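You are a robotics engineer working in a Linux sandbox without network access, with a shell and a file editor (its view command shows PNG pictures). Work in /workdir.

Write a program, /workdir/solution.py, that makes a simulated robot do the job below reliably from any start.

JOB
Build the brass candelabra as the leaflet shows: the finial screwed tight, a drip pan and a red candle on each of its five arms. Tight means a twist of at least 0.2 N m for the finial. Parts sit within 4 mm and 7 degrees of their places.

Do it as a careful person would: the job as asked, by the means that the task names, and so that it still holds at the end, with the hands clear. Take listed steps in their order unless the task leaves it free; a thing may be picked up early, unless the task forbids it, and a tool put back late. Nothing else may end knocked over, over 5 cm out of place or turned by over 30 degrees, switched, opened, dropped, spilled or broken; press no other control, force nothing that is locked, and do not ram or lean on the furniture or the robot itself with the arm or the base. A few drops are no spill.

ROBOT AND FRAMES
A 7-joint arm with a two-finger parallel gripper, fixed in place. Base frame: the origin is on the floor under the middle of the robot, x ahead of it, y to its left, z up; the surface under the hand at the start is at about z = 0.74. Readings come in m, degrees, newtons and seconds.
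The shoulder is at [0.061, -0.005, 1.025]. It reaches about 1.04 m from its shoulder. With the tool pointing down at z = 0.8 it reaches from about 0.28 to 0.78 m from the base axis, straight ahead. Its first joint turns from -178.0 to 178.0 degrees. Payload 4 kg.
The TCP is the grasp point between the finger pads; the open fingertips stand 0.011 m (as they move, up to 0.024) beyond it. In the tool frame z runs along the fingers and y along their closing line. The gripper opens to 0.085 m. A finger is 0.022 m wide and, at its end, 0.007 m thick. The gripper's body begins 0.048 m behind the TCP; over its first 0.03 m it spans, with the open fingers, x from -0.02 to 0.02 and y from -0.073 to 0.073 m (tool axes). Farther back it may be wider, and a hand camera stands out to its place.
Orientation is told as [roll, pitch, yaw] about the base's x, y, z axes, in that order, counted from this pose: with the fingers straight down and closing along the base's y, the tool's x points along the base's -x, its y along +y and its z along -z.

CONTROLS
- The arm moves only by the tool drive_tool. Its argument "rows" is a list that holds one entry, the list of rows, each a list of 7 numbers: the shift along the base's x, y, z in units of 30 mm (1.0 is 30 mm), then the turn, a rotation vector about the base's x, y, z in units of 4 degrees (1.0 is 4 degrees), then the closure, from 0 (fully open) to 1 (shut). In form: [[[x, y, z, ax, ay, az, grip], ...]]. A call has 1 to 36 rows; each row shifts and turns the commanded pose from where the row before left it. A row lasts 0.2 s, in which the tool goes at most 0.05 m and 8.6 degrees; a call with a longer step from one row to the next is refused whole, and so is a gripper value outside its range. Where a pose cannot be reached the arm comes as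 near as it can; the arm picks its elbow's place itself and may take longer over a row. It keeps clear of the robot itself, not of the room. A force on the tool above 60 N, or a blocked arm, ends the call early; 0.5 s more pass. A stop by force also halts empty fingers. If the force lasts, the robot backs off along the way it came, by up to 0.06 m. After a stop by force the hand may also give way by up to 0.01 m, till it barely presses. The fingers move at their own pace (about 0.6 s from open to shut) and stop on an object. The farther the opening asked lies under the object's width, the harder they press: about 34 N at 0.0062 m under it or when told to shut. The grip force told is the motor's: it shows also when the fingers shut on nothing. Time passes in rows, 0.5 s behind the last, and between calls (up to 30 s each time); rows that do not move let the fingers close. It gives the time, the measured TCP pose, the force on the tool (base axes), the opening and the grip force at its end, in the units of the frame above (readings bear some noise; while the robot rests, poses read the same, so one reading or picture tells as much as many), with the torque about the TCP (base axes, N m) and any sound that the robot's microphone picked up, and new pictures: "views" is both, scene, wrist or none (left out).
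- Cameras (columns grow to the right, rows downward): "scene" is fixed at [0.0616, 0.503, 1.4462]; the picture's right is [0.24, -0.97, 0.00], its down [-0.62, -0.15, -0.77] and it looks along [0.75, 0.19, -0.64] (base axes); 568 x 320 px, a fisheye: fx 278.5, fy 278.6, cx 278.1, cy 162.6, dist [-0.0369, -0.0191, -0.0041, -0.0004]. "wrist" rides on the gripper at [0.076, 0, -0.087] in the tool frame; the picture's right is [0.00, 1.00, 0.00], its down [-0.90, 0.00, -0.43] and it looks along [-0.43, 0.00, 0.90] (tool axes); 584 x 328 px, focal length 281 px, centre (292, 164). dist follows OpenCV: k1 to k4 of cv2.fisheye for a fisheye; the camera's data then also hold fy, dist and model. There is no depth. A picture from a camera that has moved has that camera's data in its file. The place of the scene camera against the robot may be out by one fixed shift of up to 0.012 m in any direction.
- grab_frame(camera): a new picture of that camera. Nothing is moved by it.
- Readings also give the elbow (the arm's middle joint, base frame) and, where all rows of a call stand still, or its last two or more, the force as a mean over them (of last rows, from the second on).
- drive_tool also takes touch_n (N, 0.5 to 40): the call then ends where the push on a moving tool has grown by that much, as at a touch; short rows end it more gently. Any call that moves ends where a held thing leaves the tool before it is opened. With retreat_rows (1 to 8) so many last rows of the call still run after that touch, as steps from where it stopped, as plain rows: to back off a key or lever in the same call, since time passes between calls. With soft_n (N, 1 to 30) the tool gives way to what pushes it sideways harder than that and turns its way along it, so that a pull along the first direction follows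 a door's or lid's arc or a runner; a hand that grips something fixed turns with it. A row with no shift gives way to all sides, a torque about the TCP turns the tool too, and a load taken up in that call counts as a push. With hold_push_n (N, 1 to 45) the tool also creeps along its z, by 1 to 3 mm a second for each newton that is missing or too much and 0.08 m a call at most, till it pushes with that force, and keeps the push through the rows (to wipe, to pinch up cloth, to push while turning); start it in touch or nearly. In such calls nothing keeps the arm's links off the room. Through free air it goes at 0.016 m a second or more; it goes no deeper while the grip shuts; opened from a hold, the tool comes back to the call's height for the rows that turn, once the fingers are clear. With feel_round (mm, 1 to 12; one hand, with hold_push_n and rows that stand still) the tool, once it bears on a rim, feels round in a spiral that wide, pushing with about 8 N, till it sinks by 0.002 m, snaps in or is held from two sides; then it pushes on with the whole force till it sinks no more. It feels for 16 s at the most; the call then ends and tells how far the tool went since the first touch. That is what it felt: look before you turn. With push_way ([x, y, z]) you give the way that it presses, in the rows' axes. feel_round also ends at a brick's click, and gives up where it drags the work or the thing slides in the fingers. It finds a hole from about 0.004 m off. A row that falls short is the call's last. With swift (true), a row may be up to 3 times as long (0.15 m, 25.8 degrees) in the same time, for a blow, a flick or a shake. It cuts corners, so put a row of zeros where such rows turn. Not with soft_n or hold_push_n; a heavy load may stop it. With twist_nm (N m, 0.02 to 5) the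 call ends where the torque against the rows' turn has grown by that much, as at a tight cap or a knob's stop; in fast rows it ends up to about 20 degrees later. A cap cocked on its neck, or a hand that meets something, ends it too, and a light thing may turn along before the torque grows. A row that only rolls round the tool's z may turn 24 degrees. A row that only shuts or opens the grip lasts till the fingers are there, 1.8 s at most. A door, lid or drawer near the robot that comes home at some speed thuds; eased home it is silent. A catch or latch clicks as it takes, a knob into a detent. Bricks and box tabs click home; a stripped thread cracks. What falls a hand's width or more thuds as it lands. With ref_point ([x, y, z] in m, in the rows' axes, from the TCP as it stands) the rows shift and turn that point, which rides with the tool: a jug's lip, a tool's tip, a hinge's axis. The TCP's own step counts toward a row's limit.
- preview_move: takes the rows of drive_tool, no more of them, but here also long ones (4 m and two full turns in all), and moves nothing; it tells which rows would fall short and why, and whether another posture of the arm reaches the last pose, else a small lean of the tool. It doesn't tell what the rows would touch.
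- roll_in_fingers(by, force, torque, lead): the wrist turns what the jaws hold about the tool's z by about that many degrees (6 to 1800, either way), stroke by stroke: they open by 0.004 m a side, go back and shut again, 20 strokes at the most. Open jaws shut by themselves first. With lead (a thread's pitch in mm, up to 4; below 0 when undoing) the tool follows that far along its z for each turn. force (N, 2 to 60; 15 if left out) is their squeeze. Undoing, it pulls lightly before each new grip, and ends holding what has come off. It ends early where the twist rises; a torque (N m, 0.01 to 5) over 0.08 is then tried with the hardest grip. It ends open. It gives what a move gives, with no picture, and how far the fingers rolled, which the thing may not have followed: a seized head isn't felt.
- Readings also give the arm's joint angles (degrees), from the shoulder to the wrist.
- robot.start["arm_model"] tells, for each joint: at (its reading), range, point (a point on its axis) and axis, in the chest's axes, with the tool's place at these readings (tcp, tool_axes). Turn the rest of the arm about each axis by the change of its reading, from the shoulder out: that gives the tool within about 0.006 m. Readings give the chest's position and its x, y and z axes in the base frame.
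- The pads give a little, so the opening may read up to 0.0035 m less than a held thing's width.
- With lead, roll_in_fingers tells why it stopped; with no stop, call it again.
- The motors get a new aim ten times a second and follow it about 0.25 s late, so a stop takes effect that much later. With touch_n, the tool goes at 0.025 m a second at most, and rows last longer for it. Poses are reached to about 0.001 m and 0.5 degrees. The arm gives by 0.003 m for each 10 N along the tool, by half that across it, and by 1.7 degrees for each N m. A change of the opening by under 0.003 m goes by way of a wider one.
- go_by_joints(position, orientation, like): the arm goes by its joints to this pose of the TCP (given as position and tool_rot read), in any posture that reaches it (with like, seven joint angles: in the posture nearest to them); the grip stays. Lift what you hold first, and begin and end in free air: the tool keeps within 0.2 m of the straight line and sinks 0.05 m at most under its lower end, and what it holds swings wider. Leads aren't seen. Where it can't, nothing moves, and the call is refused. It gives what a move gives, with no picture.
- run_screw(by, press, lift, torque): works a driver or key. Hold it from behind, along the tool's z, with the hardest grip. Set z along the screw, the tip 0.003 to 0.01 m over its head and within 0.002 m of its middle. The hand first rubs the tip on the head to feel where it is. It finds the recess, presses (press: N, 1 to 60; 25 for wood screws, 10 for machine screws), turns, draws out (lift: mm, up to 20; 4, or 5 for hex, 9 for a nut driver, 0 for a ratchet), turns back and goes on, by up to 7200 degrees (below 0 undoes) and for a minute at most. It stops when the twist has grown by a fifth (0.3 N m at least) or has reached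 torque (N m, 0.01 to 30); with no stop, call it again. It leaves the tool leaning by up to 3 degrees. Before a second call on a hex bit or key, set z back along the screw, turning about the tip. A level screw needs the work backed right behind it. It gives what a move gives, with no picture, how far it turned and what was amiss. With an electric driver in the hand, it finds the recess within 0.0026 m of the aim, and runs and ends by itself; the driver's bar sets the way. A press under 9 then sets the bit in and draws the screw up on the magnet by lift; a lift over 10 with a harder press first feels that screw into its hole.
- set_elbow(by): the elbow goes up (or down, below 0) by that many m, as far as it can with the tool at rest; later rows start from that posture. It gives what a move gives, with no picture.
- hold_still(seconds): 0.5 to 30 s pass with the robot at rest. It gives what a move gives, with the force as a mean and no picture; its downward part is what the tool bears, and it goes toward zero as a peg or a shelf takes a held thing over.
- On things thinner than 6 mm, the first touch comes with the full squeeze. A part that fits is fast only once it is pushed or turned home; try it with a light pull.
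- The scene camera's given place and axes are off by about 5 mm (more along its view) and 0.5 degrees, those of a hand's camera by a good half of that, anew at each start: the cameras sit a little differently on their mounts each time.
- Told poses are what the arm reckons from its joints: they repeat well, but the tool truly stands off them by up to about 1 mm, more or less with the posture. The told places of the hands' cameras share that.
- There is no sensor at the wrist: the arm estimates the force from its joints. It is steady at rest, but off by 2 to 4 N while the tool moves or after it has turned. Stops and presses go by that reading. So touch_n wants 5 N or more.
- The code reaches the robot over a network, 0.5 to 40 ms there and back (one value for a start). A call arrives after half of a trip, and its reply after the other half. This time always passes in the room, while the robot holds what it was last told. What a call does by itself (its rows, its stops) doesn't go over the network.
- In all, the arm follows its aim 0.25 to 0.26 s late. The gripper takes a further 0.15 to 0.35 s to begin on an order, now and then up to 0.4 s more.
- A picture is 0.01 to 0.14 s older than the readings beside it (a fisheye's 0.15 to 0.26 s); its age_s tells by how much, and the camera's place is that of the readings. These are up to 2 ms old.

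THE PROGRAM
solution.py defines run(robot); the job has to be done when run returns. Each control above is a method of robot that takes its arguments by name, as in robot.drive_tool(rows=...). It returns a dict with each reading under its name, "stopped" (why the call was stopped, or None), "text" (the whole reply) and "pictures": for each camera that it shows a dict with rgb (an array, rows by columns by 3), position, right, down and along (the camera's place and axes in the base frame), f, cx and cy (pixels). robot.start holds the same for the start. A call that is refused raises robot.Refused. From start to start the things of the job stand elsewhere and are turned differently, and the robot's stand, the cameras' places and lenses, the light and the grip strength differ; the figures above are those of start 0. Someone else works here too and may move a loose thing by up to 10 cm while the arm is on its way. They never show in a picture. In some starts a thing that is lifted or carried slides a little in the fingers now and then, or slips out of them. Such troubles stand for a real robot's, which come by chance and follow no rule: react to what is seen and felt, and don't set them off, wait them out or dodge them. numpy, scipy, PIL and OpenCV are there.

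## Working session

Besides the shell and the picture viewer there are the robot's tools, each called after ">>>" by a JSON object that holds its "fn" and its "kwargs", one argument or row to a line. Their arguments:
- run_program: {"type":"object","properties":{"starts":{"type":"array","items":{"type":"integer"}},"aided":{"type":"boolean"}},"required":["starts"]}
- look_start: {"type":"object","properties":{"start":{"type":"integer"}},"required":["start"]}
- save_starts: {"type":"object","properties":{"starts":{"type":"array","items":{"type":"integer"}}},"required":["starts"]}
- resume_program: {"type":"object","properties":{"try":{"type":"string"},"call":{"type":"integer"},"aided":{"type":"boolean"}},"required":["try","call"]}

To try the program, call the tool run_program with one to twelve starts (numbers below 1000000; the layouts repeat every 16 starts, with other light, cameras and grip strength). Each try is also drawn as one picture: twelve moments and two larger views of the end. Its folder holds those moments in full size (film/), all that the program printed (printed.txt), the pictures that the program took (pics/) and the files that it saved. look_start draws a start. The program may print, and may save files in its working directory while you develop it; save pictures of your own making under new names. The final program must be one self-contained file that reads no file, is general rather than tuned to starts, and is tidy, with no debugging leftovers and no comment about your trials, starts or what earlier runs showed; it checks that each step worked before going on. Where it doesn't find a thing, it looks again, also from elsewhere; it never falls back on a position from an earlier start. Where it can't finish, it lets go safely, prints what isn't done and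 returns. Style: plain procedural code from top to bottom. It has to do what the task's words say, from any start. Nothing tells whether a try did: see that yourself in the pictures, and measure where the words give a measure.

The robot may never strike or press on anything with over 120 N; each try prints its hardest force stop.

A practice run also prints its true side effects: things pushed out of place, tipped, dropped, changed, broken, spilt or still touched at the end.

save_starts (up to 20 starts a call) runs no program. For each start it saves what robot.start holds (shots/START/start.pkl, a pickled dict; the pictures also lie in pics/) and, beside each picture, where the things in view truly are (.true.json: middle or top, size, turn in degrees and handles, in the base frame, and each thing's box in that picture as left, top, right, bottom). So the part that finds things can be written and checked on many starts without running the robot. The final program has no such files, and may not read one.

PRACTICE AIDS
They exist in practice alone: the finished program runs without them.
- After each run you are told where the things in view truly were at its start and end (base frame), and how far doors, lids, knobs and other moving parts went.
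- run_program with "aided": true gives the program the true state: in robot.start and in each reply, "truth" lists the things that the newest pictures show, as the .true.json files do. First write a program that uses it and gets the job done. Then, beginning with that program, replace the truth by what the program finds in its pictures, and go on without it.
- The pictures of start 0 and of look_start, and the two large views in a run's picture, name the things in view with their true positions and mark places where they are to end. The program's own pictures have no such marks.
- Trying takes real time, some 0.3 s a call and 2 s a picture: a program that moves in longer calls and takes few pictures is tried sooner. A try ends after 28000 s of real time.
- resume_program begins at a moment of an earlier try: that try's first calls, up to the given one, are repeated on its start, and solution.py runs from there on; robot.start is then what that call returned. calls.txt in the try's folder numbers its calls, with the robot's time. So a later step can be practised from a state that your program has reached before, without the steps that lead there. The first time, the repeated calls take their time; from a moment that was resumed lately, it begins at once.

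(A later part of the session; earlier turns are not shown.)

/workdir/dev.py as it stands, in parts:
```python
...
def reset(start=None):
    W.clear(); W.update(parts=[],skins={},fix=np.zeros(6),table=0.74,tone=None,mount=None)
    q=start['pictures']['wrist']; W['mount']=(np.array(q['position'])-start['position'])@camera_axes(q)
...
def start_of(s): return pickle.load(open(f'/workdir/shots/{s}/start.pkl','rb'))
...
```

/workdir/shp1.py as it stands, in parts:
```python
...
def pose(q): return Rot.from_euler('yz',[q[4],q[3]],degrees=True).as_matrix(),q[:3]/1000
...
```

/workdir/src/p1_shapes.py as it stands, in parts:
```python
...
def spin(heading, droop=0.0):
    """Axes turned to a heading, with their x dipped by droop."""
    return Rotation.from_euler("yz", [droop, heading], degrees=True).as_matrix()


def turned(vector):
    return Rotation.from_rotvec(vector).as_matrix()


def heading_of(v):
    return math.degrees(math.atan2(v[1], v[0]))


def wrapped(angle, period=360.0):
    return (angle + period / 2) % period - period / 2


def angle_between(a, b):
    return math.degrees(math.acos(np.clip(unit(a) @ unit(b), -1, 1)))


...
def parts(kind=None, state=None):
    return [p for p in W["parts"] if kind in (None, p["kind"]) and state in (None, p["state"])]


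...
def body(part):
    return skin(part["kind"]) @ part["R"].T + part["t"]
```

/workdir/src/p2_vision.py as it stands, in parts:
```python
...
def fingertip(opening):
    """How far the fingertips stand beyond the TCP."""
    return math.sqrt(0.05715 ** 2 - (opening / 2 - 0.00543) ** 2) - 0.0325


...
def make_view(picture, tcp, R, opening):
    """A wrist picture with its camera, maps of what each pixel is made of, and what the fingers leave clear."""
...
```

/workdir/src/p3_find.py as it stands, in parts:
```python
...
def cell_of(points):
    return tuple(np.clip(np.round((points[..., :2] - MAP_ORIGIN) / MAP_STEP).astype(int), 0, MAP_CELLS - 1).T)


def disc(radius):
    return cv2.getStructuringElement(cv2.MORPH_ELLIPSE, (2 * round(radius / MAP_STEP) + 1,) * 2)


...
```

View /workdir/v/t.png

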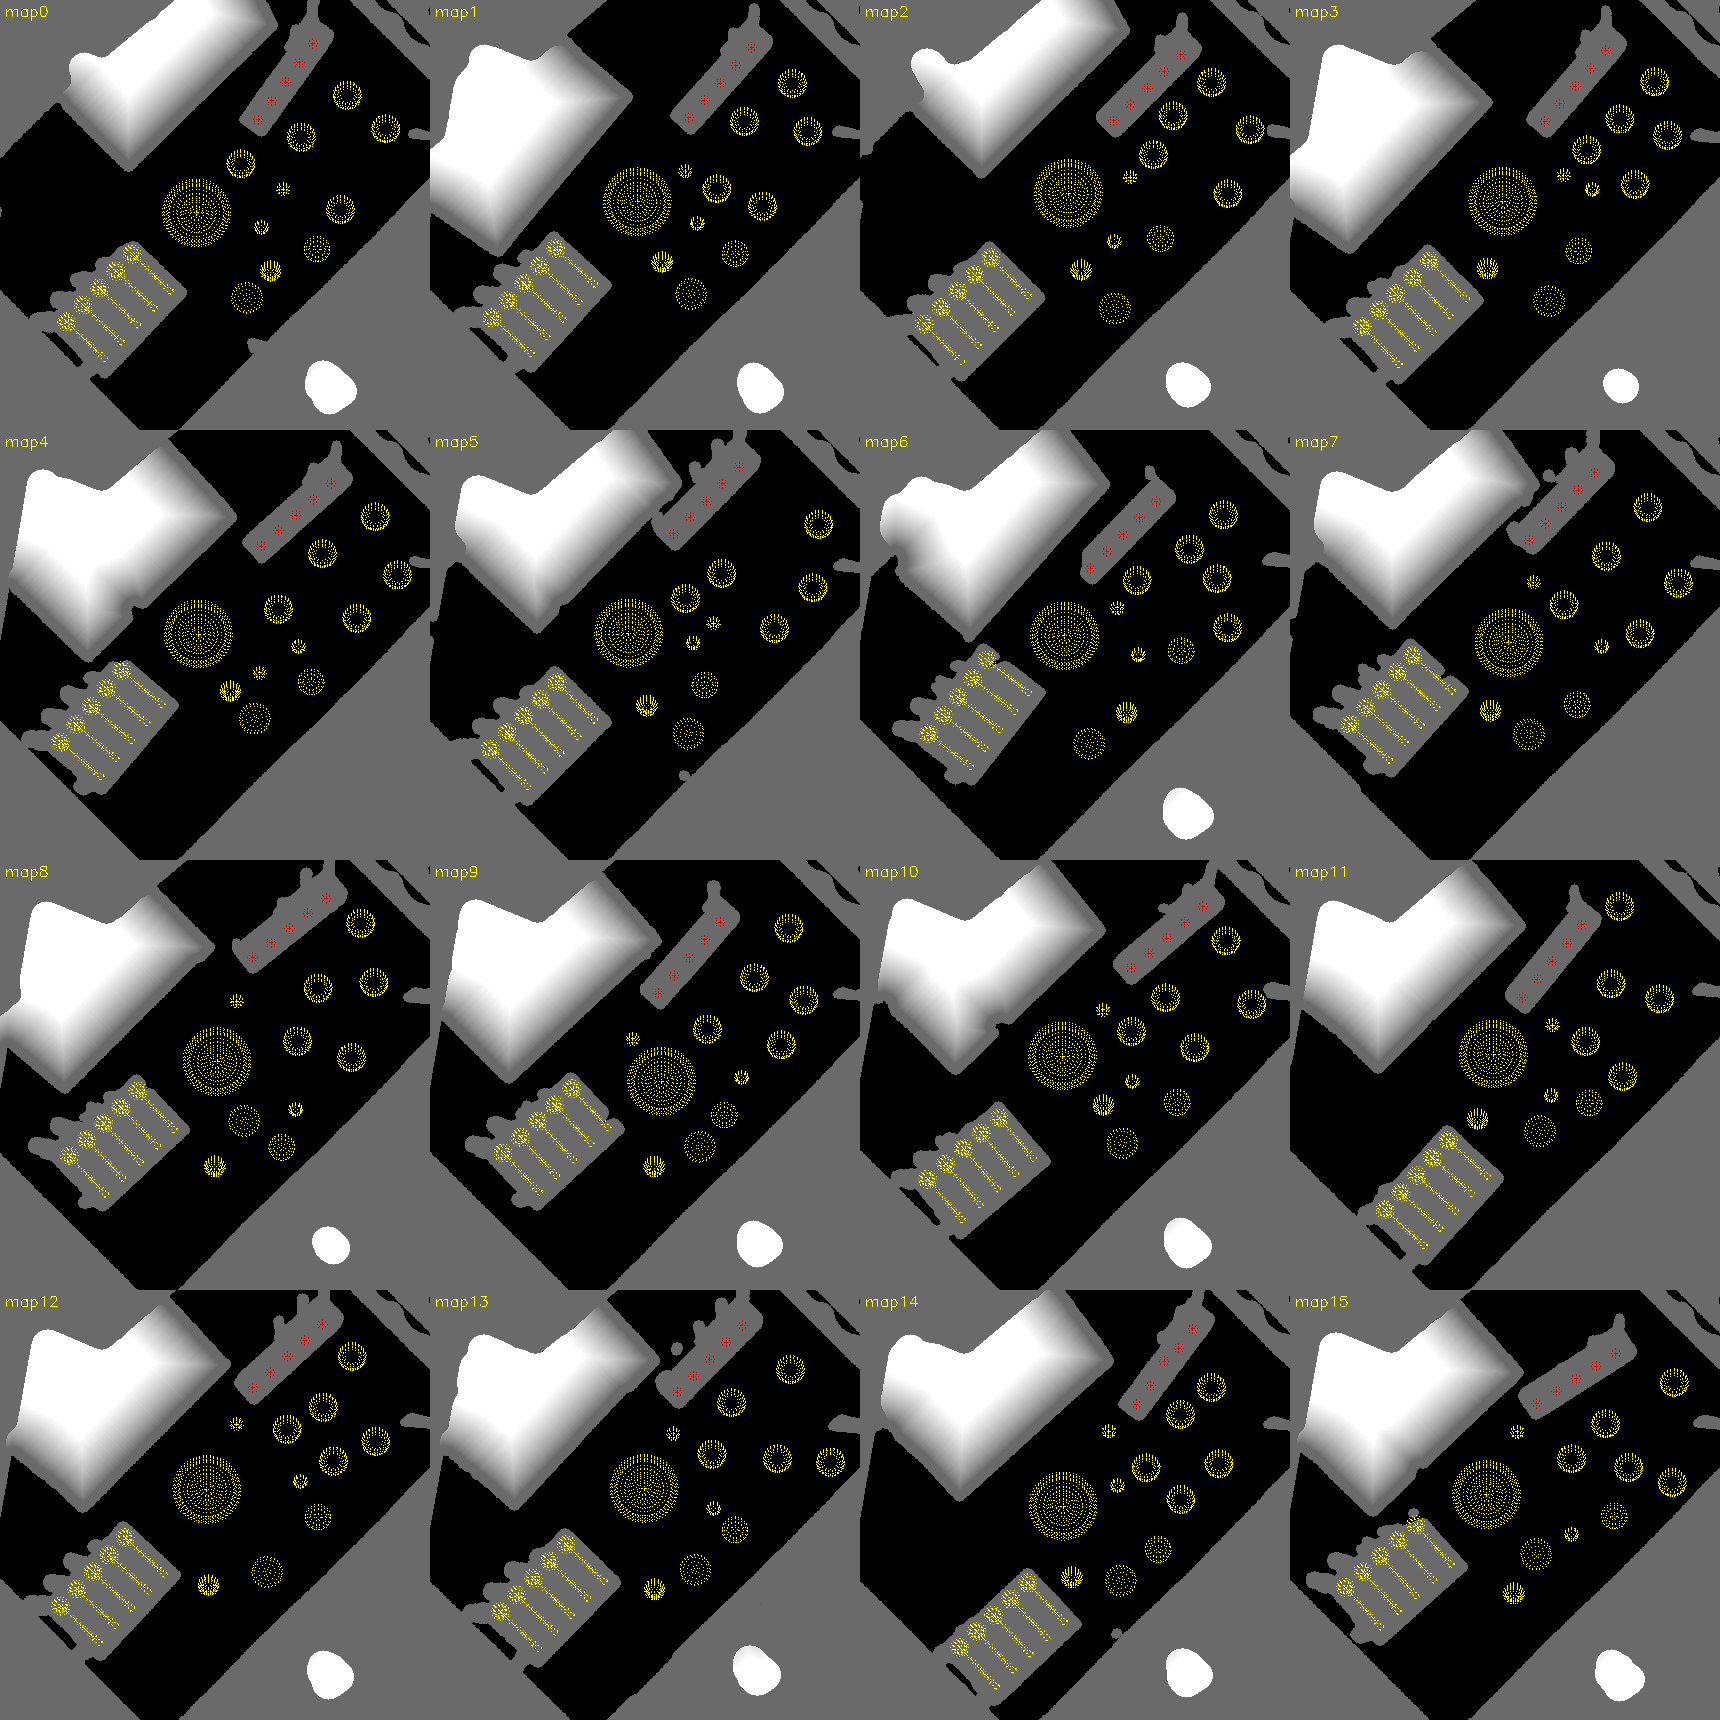

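```bash
cd /workdir; cat > src/p4_move.py <<'E'


# ---------------------------------------------------------------- moving

UPPER_ARM, FOREARM, HAND_LENGTH = 0.4208, 0.3143, 0.31
WIDEST = 0.085


class Trouble(Exception):
    """A step did not go as it should; it may be tried again."""


def hand(heading, lean=0.0):
    """The tool's axes with its camera side towards heading and the fingers leaning that way."""
    return spin(heading - 180, lean) @ TOOL_DOWN


def facing(R):
    return heading_of(R[:, 1]) + 90


def bearing(p):
    return heading_of(p - W["shoulder"])


def joints_for(p, R, flipped=False):
    """Joint angles for a pose, with the elbow up and the wrist bent down or flipped; None if out of reach."""
    wrist = p - HAND_LENGTH * R[:, 2] - W["shoulder"]
    cosine = (wrist @ wrist - UPPER_ARM ** 2 - FOREARM ** 2) / (2 * UPPER_ARM * FOREARM)
    if abs(cosine) >= 1:
        return None
    elbow = math.acos(cosine)
    lift = math.atan2(gap(wrist, (0, 0)), wrist[2]) - math.atan2(FOREARM * math.sin(elbow), UPPER_ARM + FOREARM * cosine)
    M = spin(heading_of(wrist), math.degrees(lift + elbow)).T @ R
    roll, twist = heading_of(M[:, 2]), heading_of(M[2] * [-1, 1, 1])
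    bend = angle_between(M[:, 2], UP) * (-1 if flipped else 1)
    return np.array([heading_of(wrist), math.degrees(lift), 0, math.degrees(elbow),
                     wrapped(180 * flipped - roll), bend, wrapped(180 * flipped + 180 - twist)])


def ease(p, R, flipped=False):
    """How many degrees the joints keep from awkward angles at a pose; below 0 it should not be used."""
    q = joints_for(p, R, flipped)
    if q is None:
        return -90
    return min(q[3] - 20, 140 - q[3], (150 if flipped else 115) - abs(q[4]), abs(q[5]) - 14, 111 - abs(q[5]),
               160 - abs(q[6]))


def note(reply):
    """Takes in the readings of a reply; a held part rides with the tool, unless it has left it."""
    W["reply"], W["p"], W["opening"] = reply, np.array(reply["position"]), reply["grip_width"]
    W["R"] = Rotation.from_euler("xyz", reply["tool_rot"], degrees=True).as_matrix() @ TOOL_DOWN
    for part in parts(state="held"):
        part["R"], part["t"] = W["R"] @ part["hold"][0], W["p"] + W["R"] @ part["hold"][1]
        if W["closure"] == 1 and (W["opening"] < 0.003 or "left the tool" in (reply["stopped"] or "")):
            forget(part)
            W["aim"] = W["p"], W["R"]
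            raise Trouble(f"the {part['kind']} slipped out of the fingers")
    return reply


def forget(part):
    W["parts"] = [p for p in W["parts"] if p is not part]
    W["stale"] = True


def drive(poses, **options):
    """Sends the tool through poses that lie a row apart; tells whether it got to the last."""
    rows, (p, R) = [], W["aim"]
    for next_p, next_R in poses:
        turn = Rotation.from_matrix(next_R @ R.T).as_rotvec(degrees=True)
        rows.append([float(x) for x in (*(next_p - p) / 0.03, *turn / 4, W["closure"])])
        p, R = next_p, next_R
    for start in range(0, len(rows), 36):
        if note(W["robot"].drive_tool(rows=[rows[start:start + 36]], **options))["stopped"]:
            break
    miss, twist = W["p"] - p, Rotation.from_matrix(W["R"] @ R.T).as_rotvec()
    arrived = not W["reply"]["stopped"] and np.linalg.norm(miss) < 0.0025 and np.linalg.norm(twist) < 0.04
    W["aim"] = (p + 0.3 * miss, turned(0.3 * twist) @ R) if arrived else (W["p"], W["R"])
    return arrived


def between(start, end, step=0.04, turn=7.0):
    """Poses a row apart on the straight way from start to end."""
    (p, R), (end_p, end_R) = start, end
    twist = Rotation.from_matrix(end_R @ R.T).as_rotvec()
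    count = math.ceil(max(np.linalg.norm(end_p - p) / step, math.degrees(np.linalg.norm(twist)) / turn, 1))
    return [(p + (end_p - p) * s, turned(twist * s) @ R) for s in np.arange(1, count + 1) / count]


def go(p, R=None, step=0.04, **options):
    return drive(between(W["aim"], (p, W["aim"][1] if R is None else R), step), **options)


def rise(by, step=0.04):
    return go(W["aim"][0] + UP * by, step=step)


def set_opening(width):
    W["closure"] = float(np.clip(1 - width / WIDEST, 0, 1))
    drive([W["aim"]] * 3)


def feel_to(p, R=None, step=0.02):
    """Moves on gently until p or a touch, and returns how far short it stays."""
    for _ in range(4):
        before = W["p"]
        if go(p, R, step, touch_n=8) or not W["reply"]["stopped"] or np.linalg.norm(W["p"] - before) < 0.003:
            break
    return np.linalg.norm(W["p"] - p)


def settle(p, R):
    """Comes down to a pose until it is met closely, since very small moves are not followed."""
    for _ in range(5):
        drive(between(W["aim"], (p + UP * 0.004, R)) + [(p, R)] * 2)
        if gap(W["p"], p) < 0.0003:
            break


def look():
    drive([W["aim"]], views="wrist")
    return make_view(W["reply"]["pictures"]["wrist"], W["p"], W["R"], W["opening"])


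def block(low, high):
    """Points over the faces of a box."""
    grid = np.meshgrid(*[np.linspace(a, b, 2 + int((b - a) / 0.007)) for a, b in zip(low, high)])
    points = np.array(grid).reshape(3, -1).T
    return points[(np.isclose(points, low) | np.isclose(points, high)).any(1)]


def hand_skin(opening):
    """Points all over the hand, its camera and the wrist, in the tool's axes."""
    y, z, wide = opening / 2, fingertip(opening), 0.063 + 0.12 * opening
    finger = [block((-0.011, y, z - 0.038), (0.011, y + 0.008, z)),
              block((-0.014, y, z - 0.045), (0.014, y + 0.014, z - 0.022)),
              block((-0.02, y, -0.048), (0.02, y + 0.028, z - 0.045)),
              block((-0.02, 0, -0.085), (0.02, wide, -0.048))]
    around = np.array([spin(a)[:, 0] for a in range(0, 360, 10)])
    wrist = [around * (0.04 if back < 0.13 else 0.049) - UP * back for back in np.arange(0.07, 0.32, 0.008)]
    camera = block((0.04, -0.021, -0.124), (0.103, 0.021, -0.072))
    return np.vstack(finger + [points * [1, -1, 1] for points in finger] + wrist + [camera])


def heights(things):
    """The top of these parts and of the clutter, over each cell of the map."""
    top = W["table"] + np.where(W["clutter"] > 0, W["clutter"], -1)
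    for part in things:
        points = body(part)
        np.maximum.at(top, cell_of(points), points[:, 2])
    return np.float32(top)


def others(part):
    return [p for p in parts() if p is not part]


def travel(p, R, opening=None, flipped=False):
    """Goes up, over all that stands in the way, and down to a pose."""
    if opening is not None:
        W["closure"] = float(np.clip(1 - opening / WIDEST, 0, 1))
    if not parts(state="held") and flipped != (W["reply"]["joint angles"][5] < 0) and flipped != W["flipped"]:
        flip_wrist(flipped)
    start, start_R = W["aim"]
    cloud = np.vstack([hand_skin(WIDEST)[::3]] + [(body(q) - W["p"]) @ W["R"] for q in parts(state="held")])
    top = cv2.dilate(heights([q for q in parts() if q["state"] != "held"]), disc(0.036))
    top = np.maximum(top, W["table"] + 0.1)
    swing = wrapped(facing(R) - bearing(p)) + wrapped(bearing(p) - bearing(start)) - wrapped(facing(start_R) - bearing(start))
    tilt = Rotation.from_matrix((spin(swing) @ start_R).T @ R).as_rotvec()
    count = math.ceil(max(gap(p, start) / 0.04, abs(swing) / 6.5, math.degrees(np.linalg.norm(tilt)) / 4, 1))
    way = [(start + (p - start) * s, spin(swing * s) @ start_R @ turned(tilt * s)) for s in np.arange(count + 1) / count]
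    need = np.array([(top[cell_of(cloud @ B.T + q)] - cloud @ B[2]).max() + 0.018 for q, B in way])
    need = np.maximum(need, [q[2] for q, _ in way])
    level = np.minimum(np.maximum.accumulate(need), np.maximum.accumulate(need[::-1])[::-1])
    way = [W["aim"]] + [(np.r_[q[:2], z], B) for (q, B), z in zip(way, level)]
    poses = [pose for a, b in zip(way, way[1:]) for pose in between(a, b, 0.045, 8.2)]
    if not drive(poses + poses[-1:]) or abs(W["reply"]["joint angles"][2]) > 40:
        regain(*way[-1], flipped)
    if not go(p, R) and np.linalg.norm(W["p"] - p) > 0.006:
        raise Trouble("the way down was blocked")


def by_joints(p, R, flipped):
    like = joints_for(p, R, flipped)
    if like is None:
        raise Trouble("a pose is out of reach")
    angles = Rotation.from_matrix(R @ TOOL_DOWN).as_euler("xyz", degrees=True)
    note(W["robot"].go_by_joints(position=p.tolist(), orientation=angles.tolist(), like=like.tolist()))
    W["aim"] = W["p"], W["R"]


def regain(p, R, flipped):
    """Brings the arm back into its planned posture, well above everything, and then to the pose."""
    if W["reply"]["stopped"]:
        raise Trouble("the way was blocked")
    high = max(p[2], 1.06)
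    while joints_for(np.r_[p[:2], high], R, flipped) is None and high > p[2]:
        high -= 0.01
    go(np.r_[W["p"][:2], max(high, W["p"][2])])
    by_joints(np.r_[p[:2], high], R, flipped)
    go(p, R)


def flip_wrist(flipped):
    """Changes between the two postures of the wrist, high over the near edge of the table."""
    spot = W["shoulder"] + spin(75)[:, 0] * 0.53 + UP * 0.06
    travel(spot, hand(48, 46 if W["flipped"] else 30), flipped=W["flipped"])
    by_joints(spot, hand(48, 46 if flipped else 30), flipped)
    W["flipped"] = flipped


def viewpoint(target, heading, lean, distance):
    """The pose from which the camera has the target in the middle of its picture."""
    R = hand(heading, lean)
    return target - R @ (W["lens"] + distance * W["sight"]), R
E
python - <<'E'
import sys; sys.path.insert(0,'/workdir')
from dev import *
reset(start_of(0)); W['shoulder']=np.array([0.06,0,1.025])
print(joints_for(np.array([0.4475,0.2473,0.9838]),hand(180)))
print(joints_for(np.array([0.2,0.6,1.0]),hand(46,46),True), '[92 26 0 100 -117 -35 86]')
print(joints_for(np.array([0.25,0.5,1.05]),hand(60,20)), '[71 18 0 88 5 55 -13]')
spot = W["shoulder"] + spin(75)[:, 0] * 0.53 + UP * 0.06; print(spot, joints_for(spot,hand(48,46),True), joints_for(spot,hand(48,30)), facing(hand(48,30)), len(hand_skin(0.05)))
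E
```

```text
[ 32.55  23.53   0.    88.33   0.    68.14 147.45]
[  91.94   26.38    0.    100.05 -116.87  -35.41   86.19] [92 26 0 100 -117 -35 86]
[ 71.45  17.69   0.    87.93   4.76  54.85 -13.52] [71 18 0 88 5 55 -13]
[0.2  0.51 1.08] [  91.99    8.92    0.    107.61 -128.    -39.35  101.45] [ 85.18  13.     0.    92.04  22.4   52.45 -47.4 ] 47.99999999999999 2830
```

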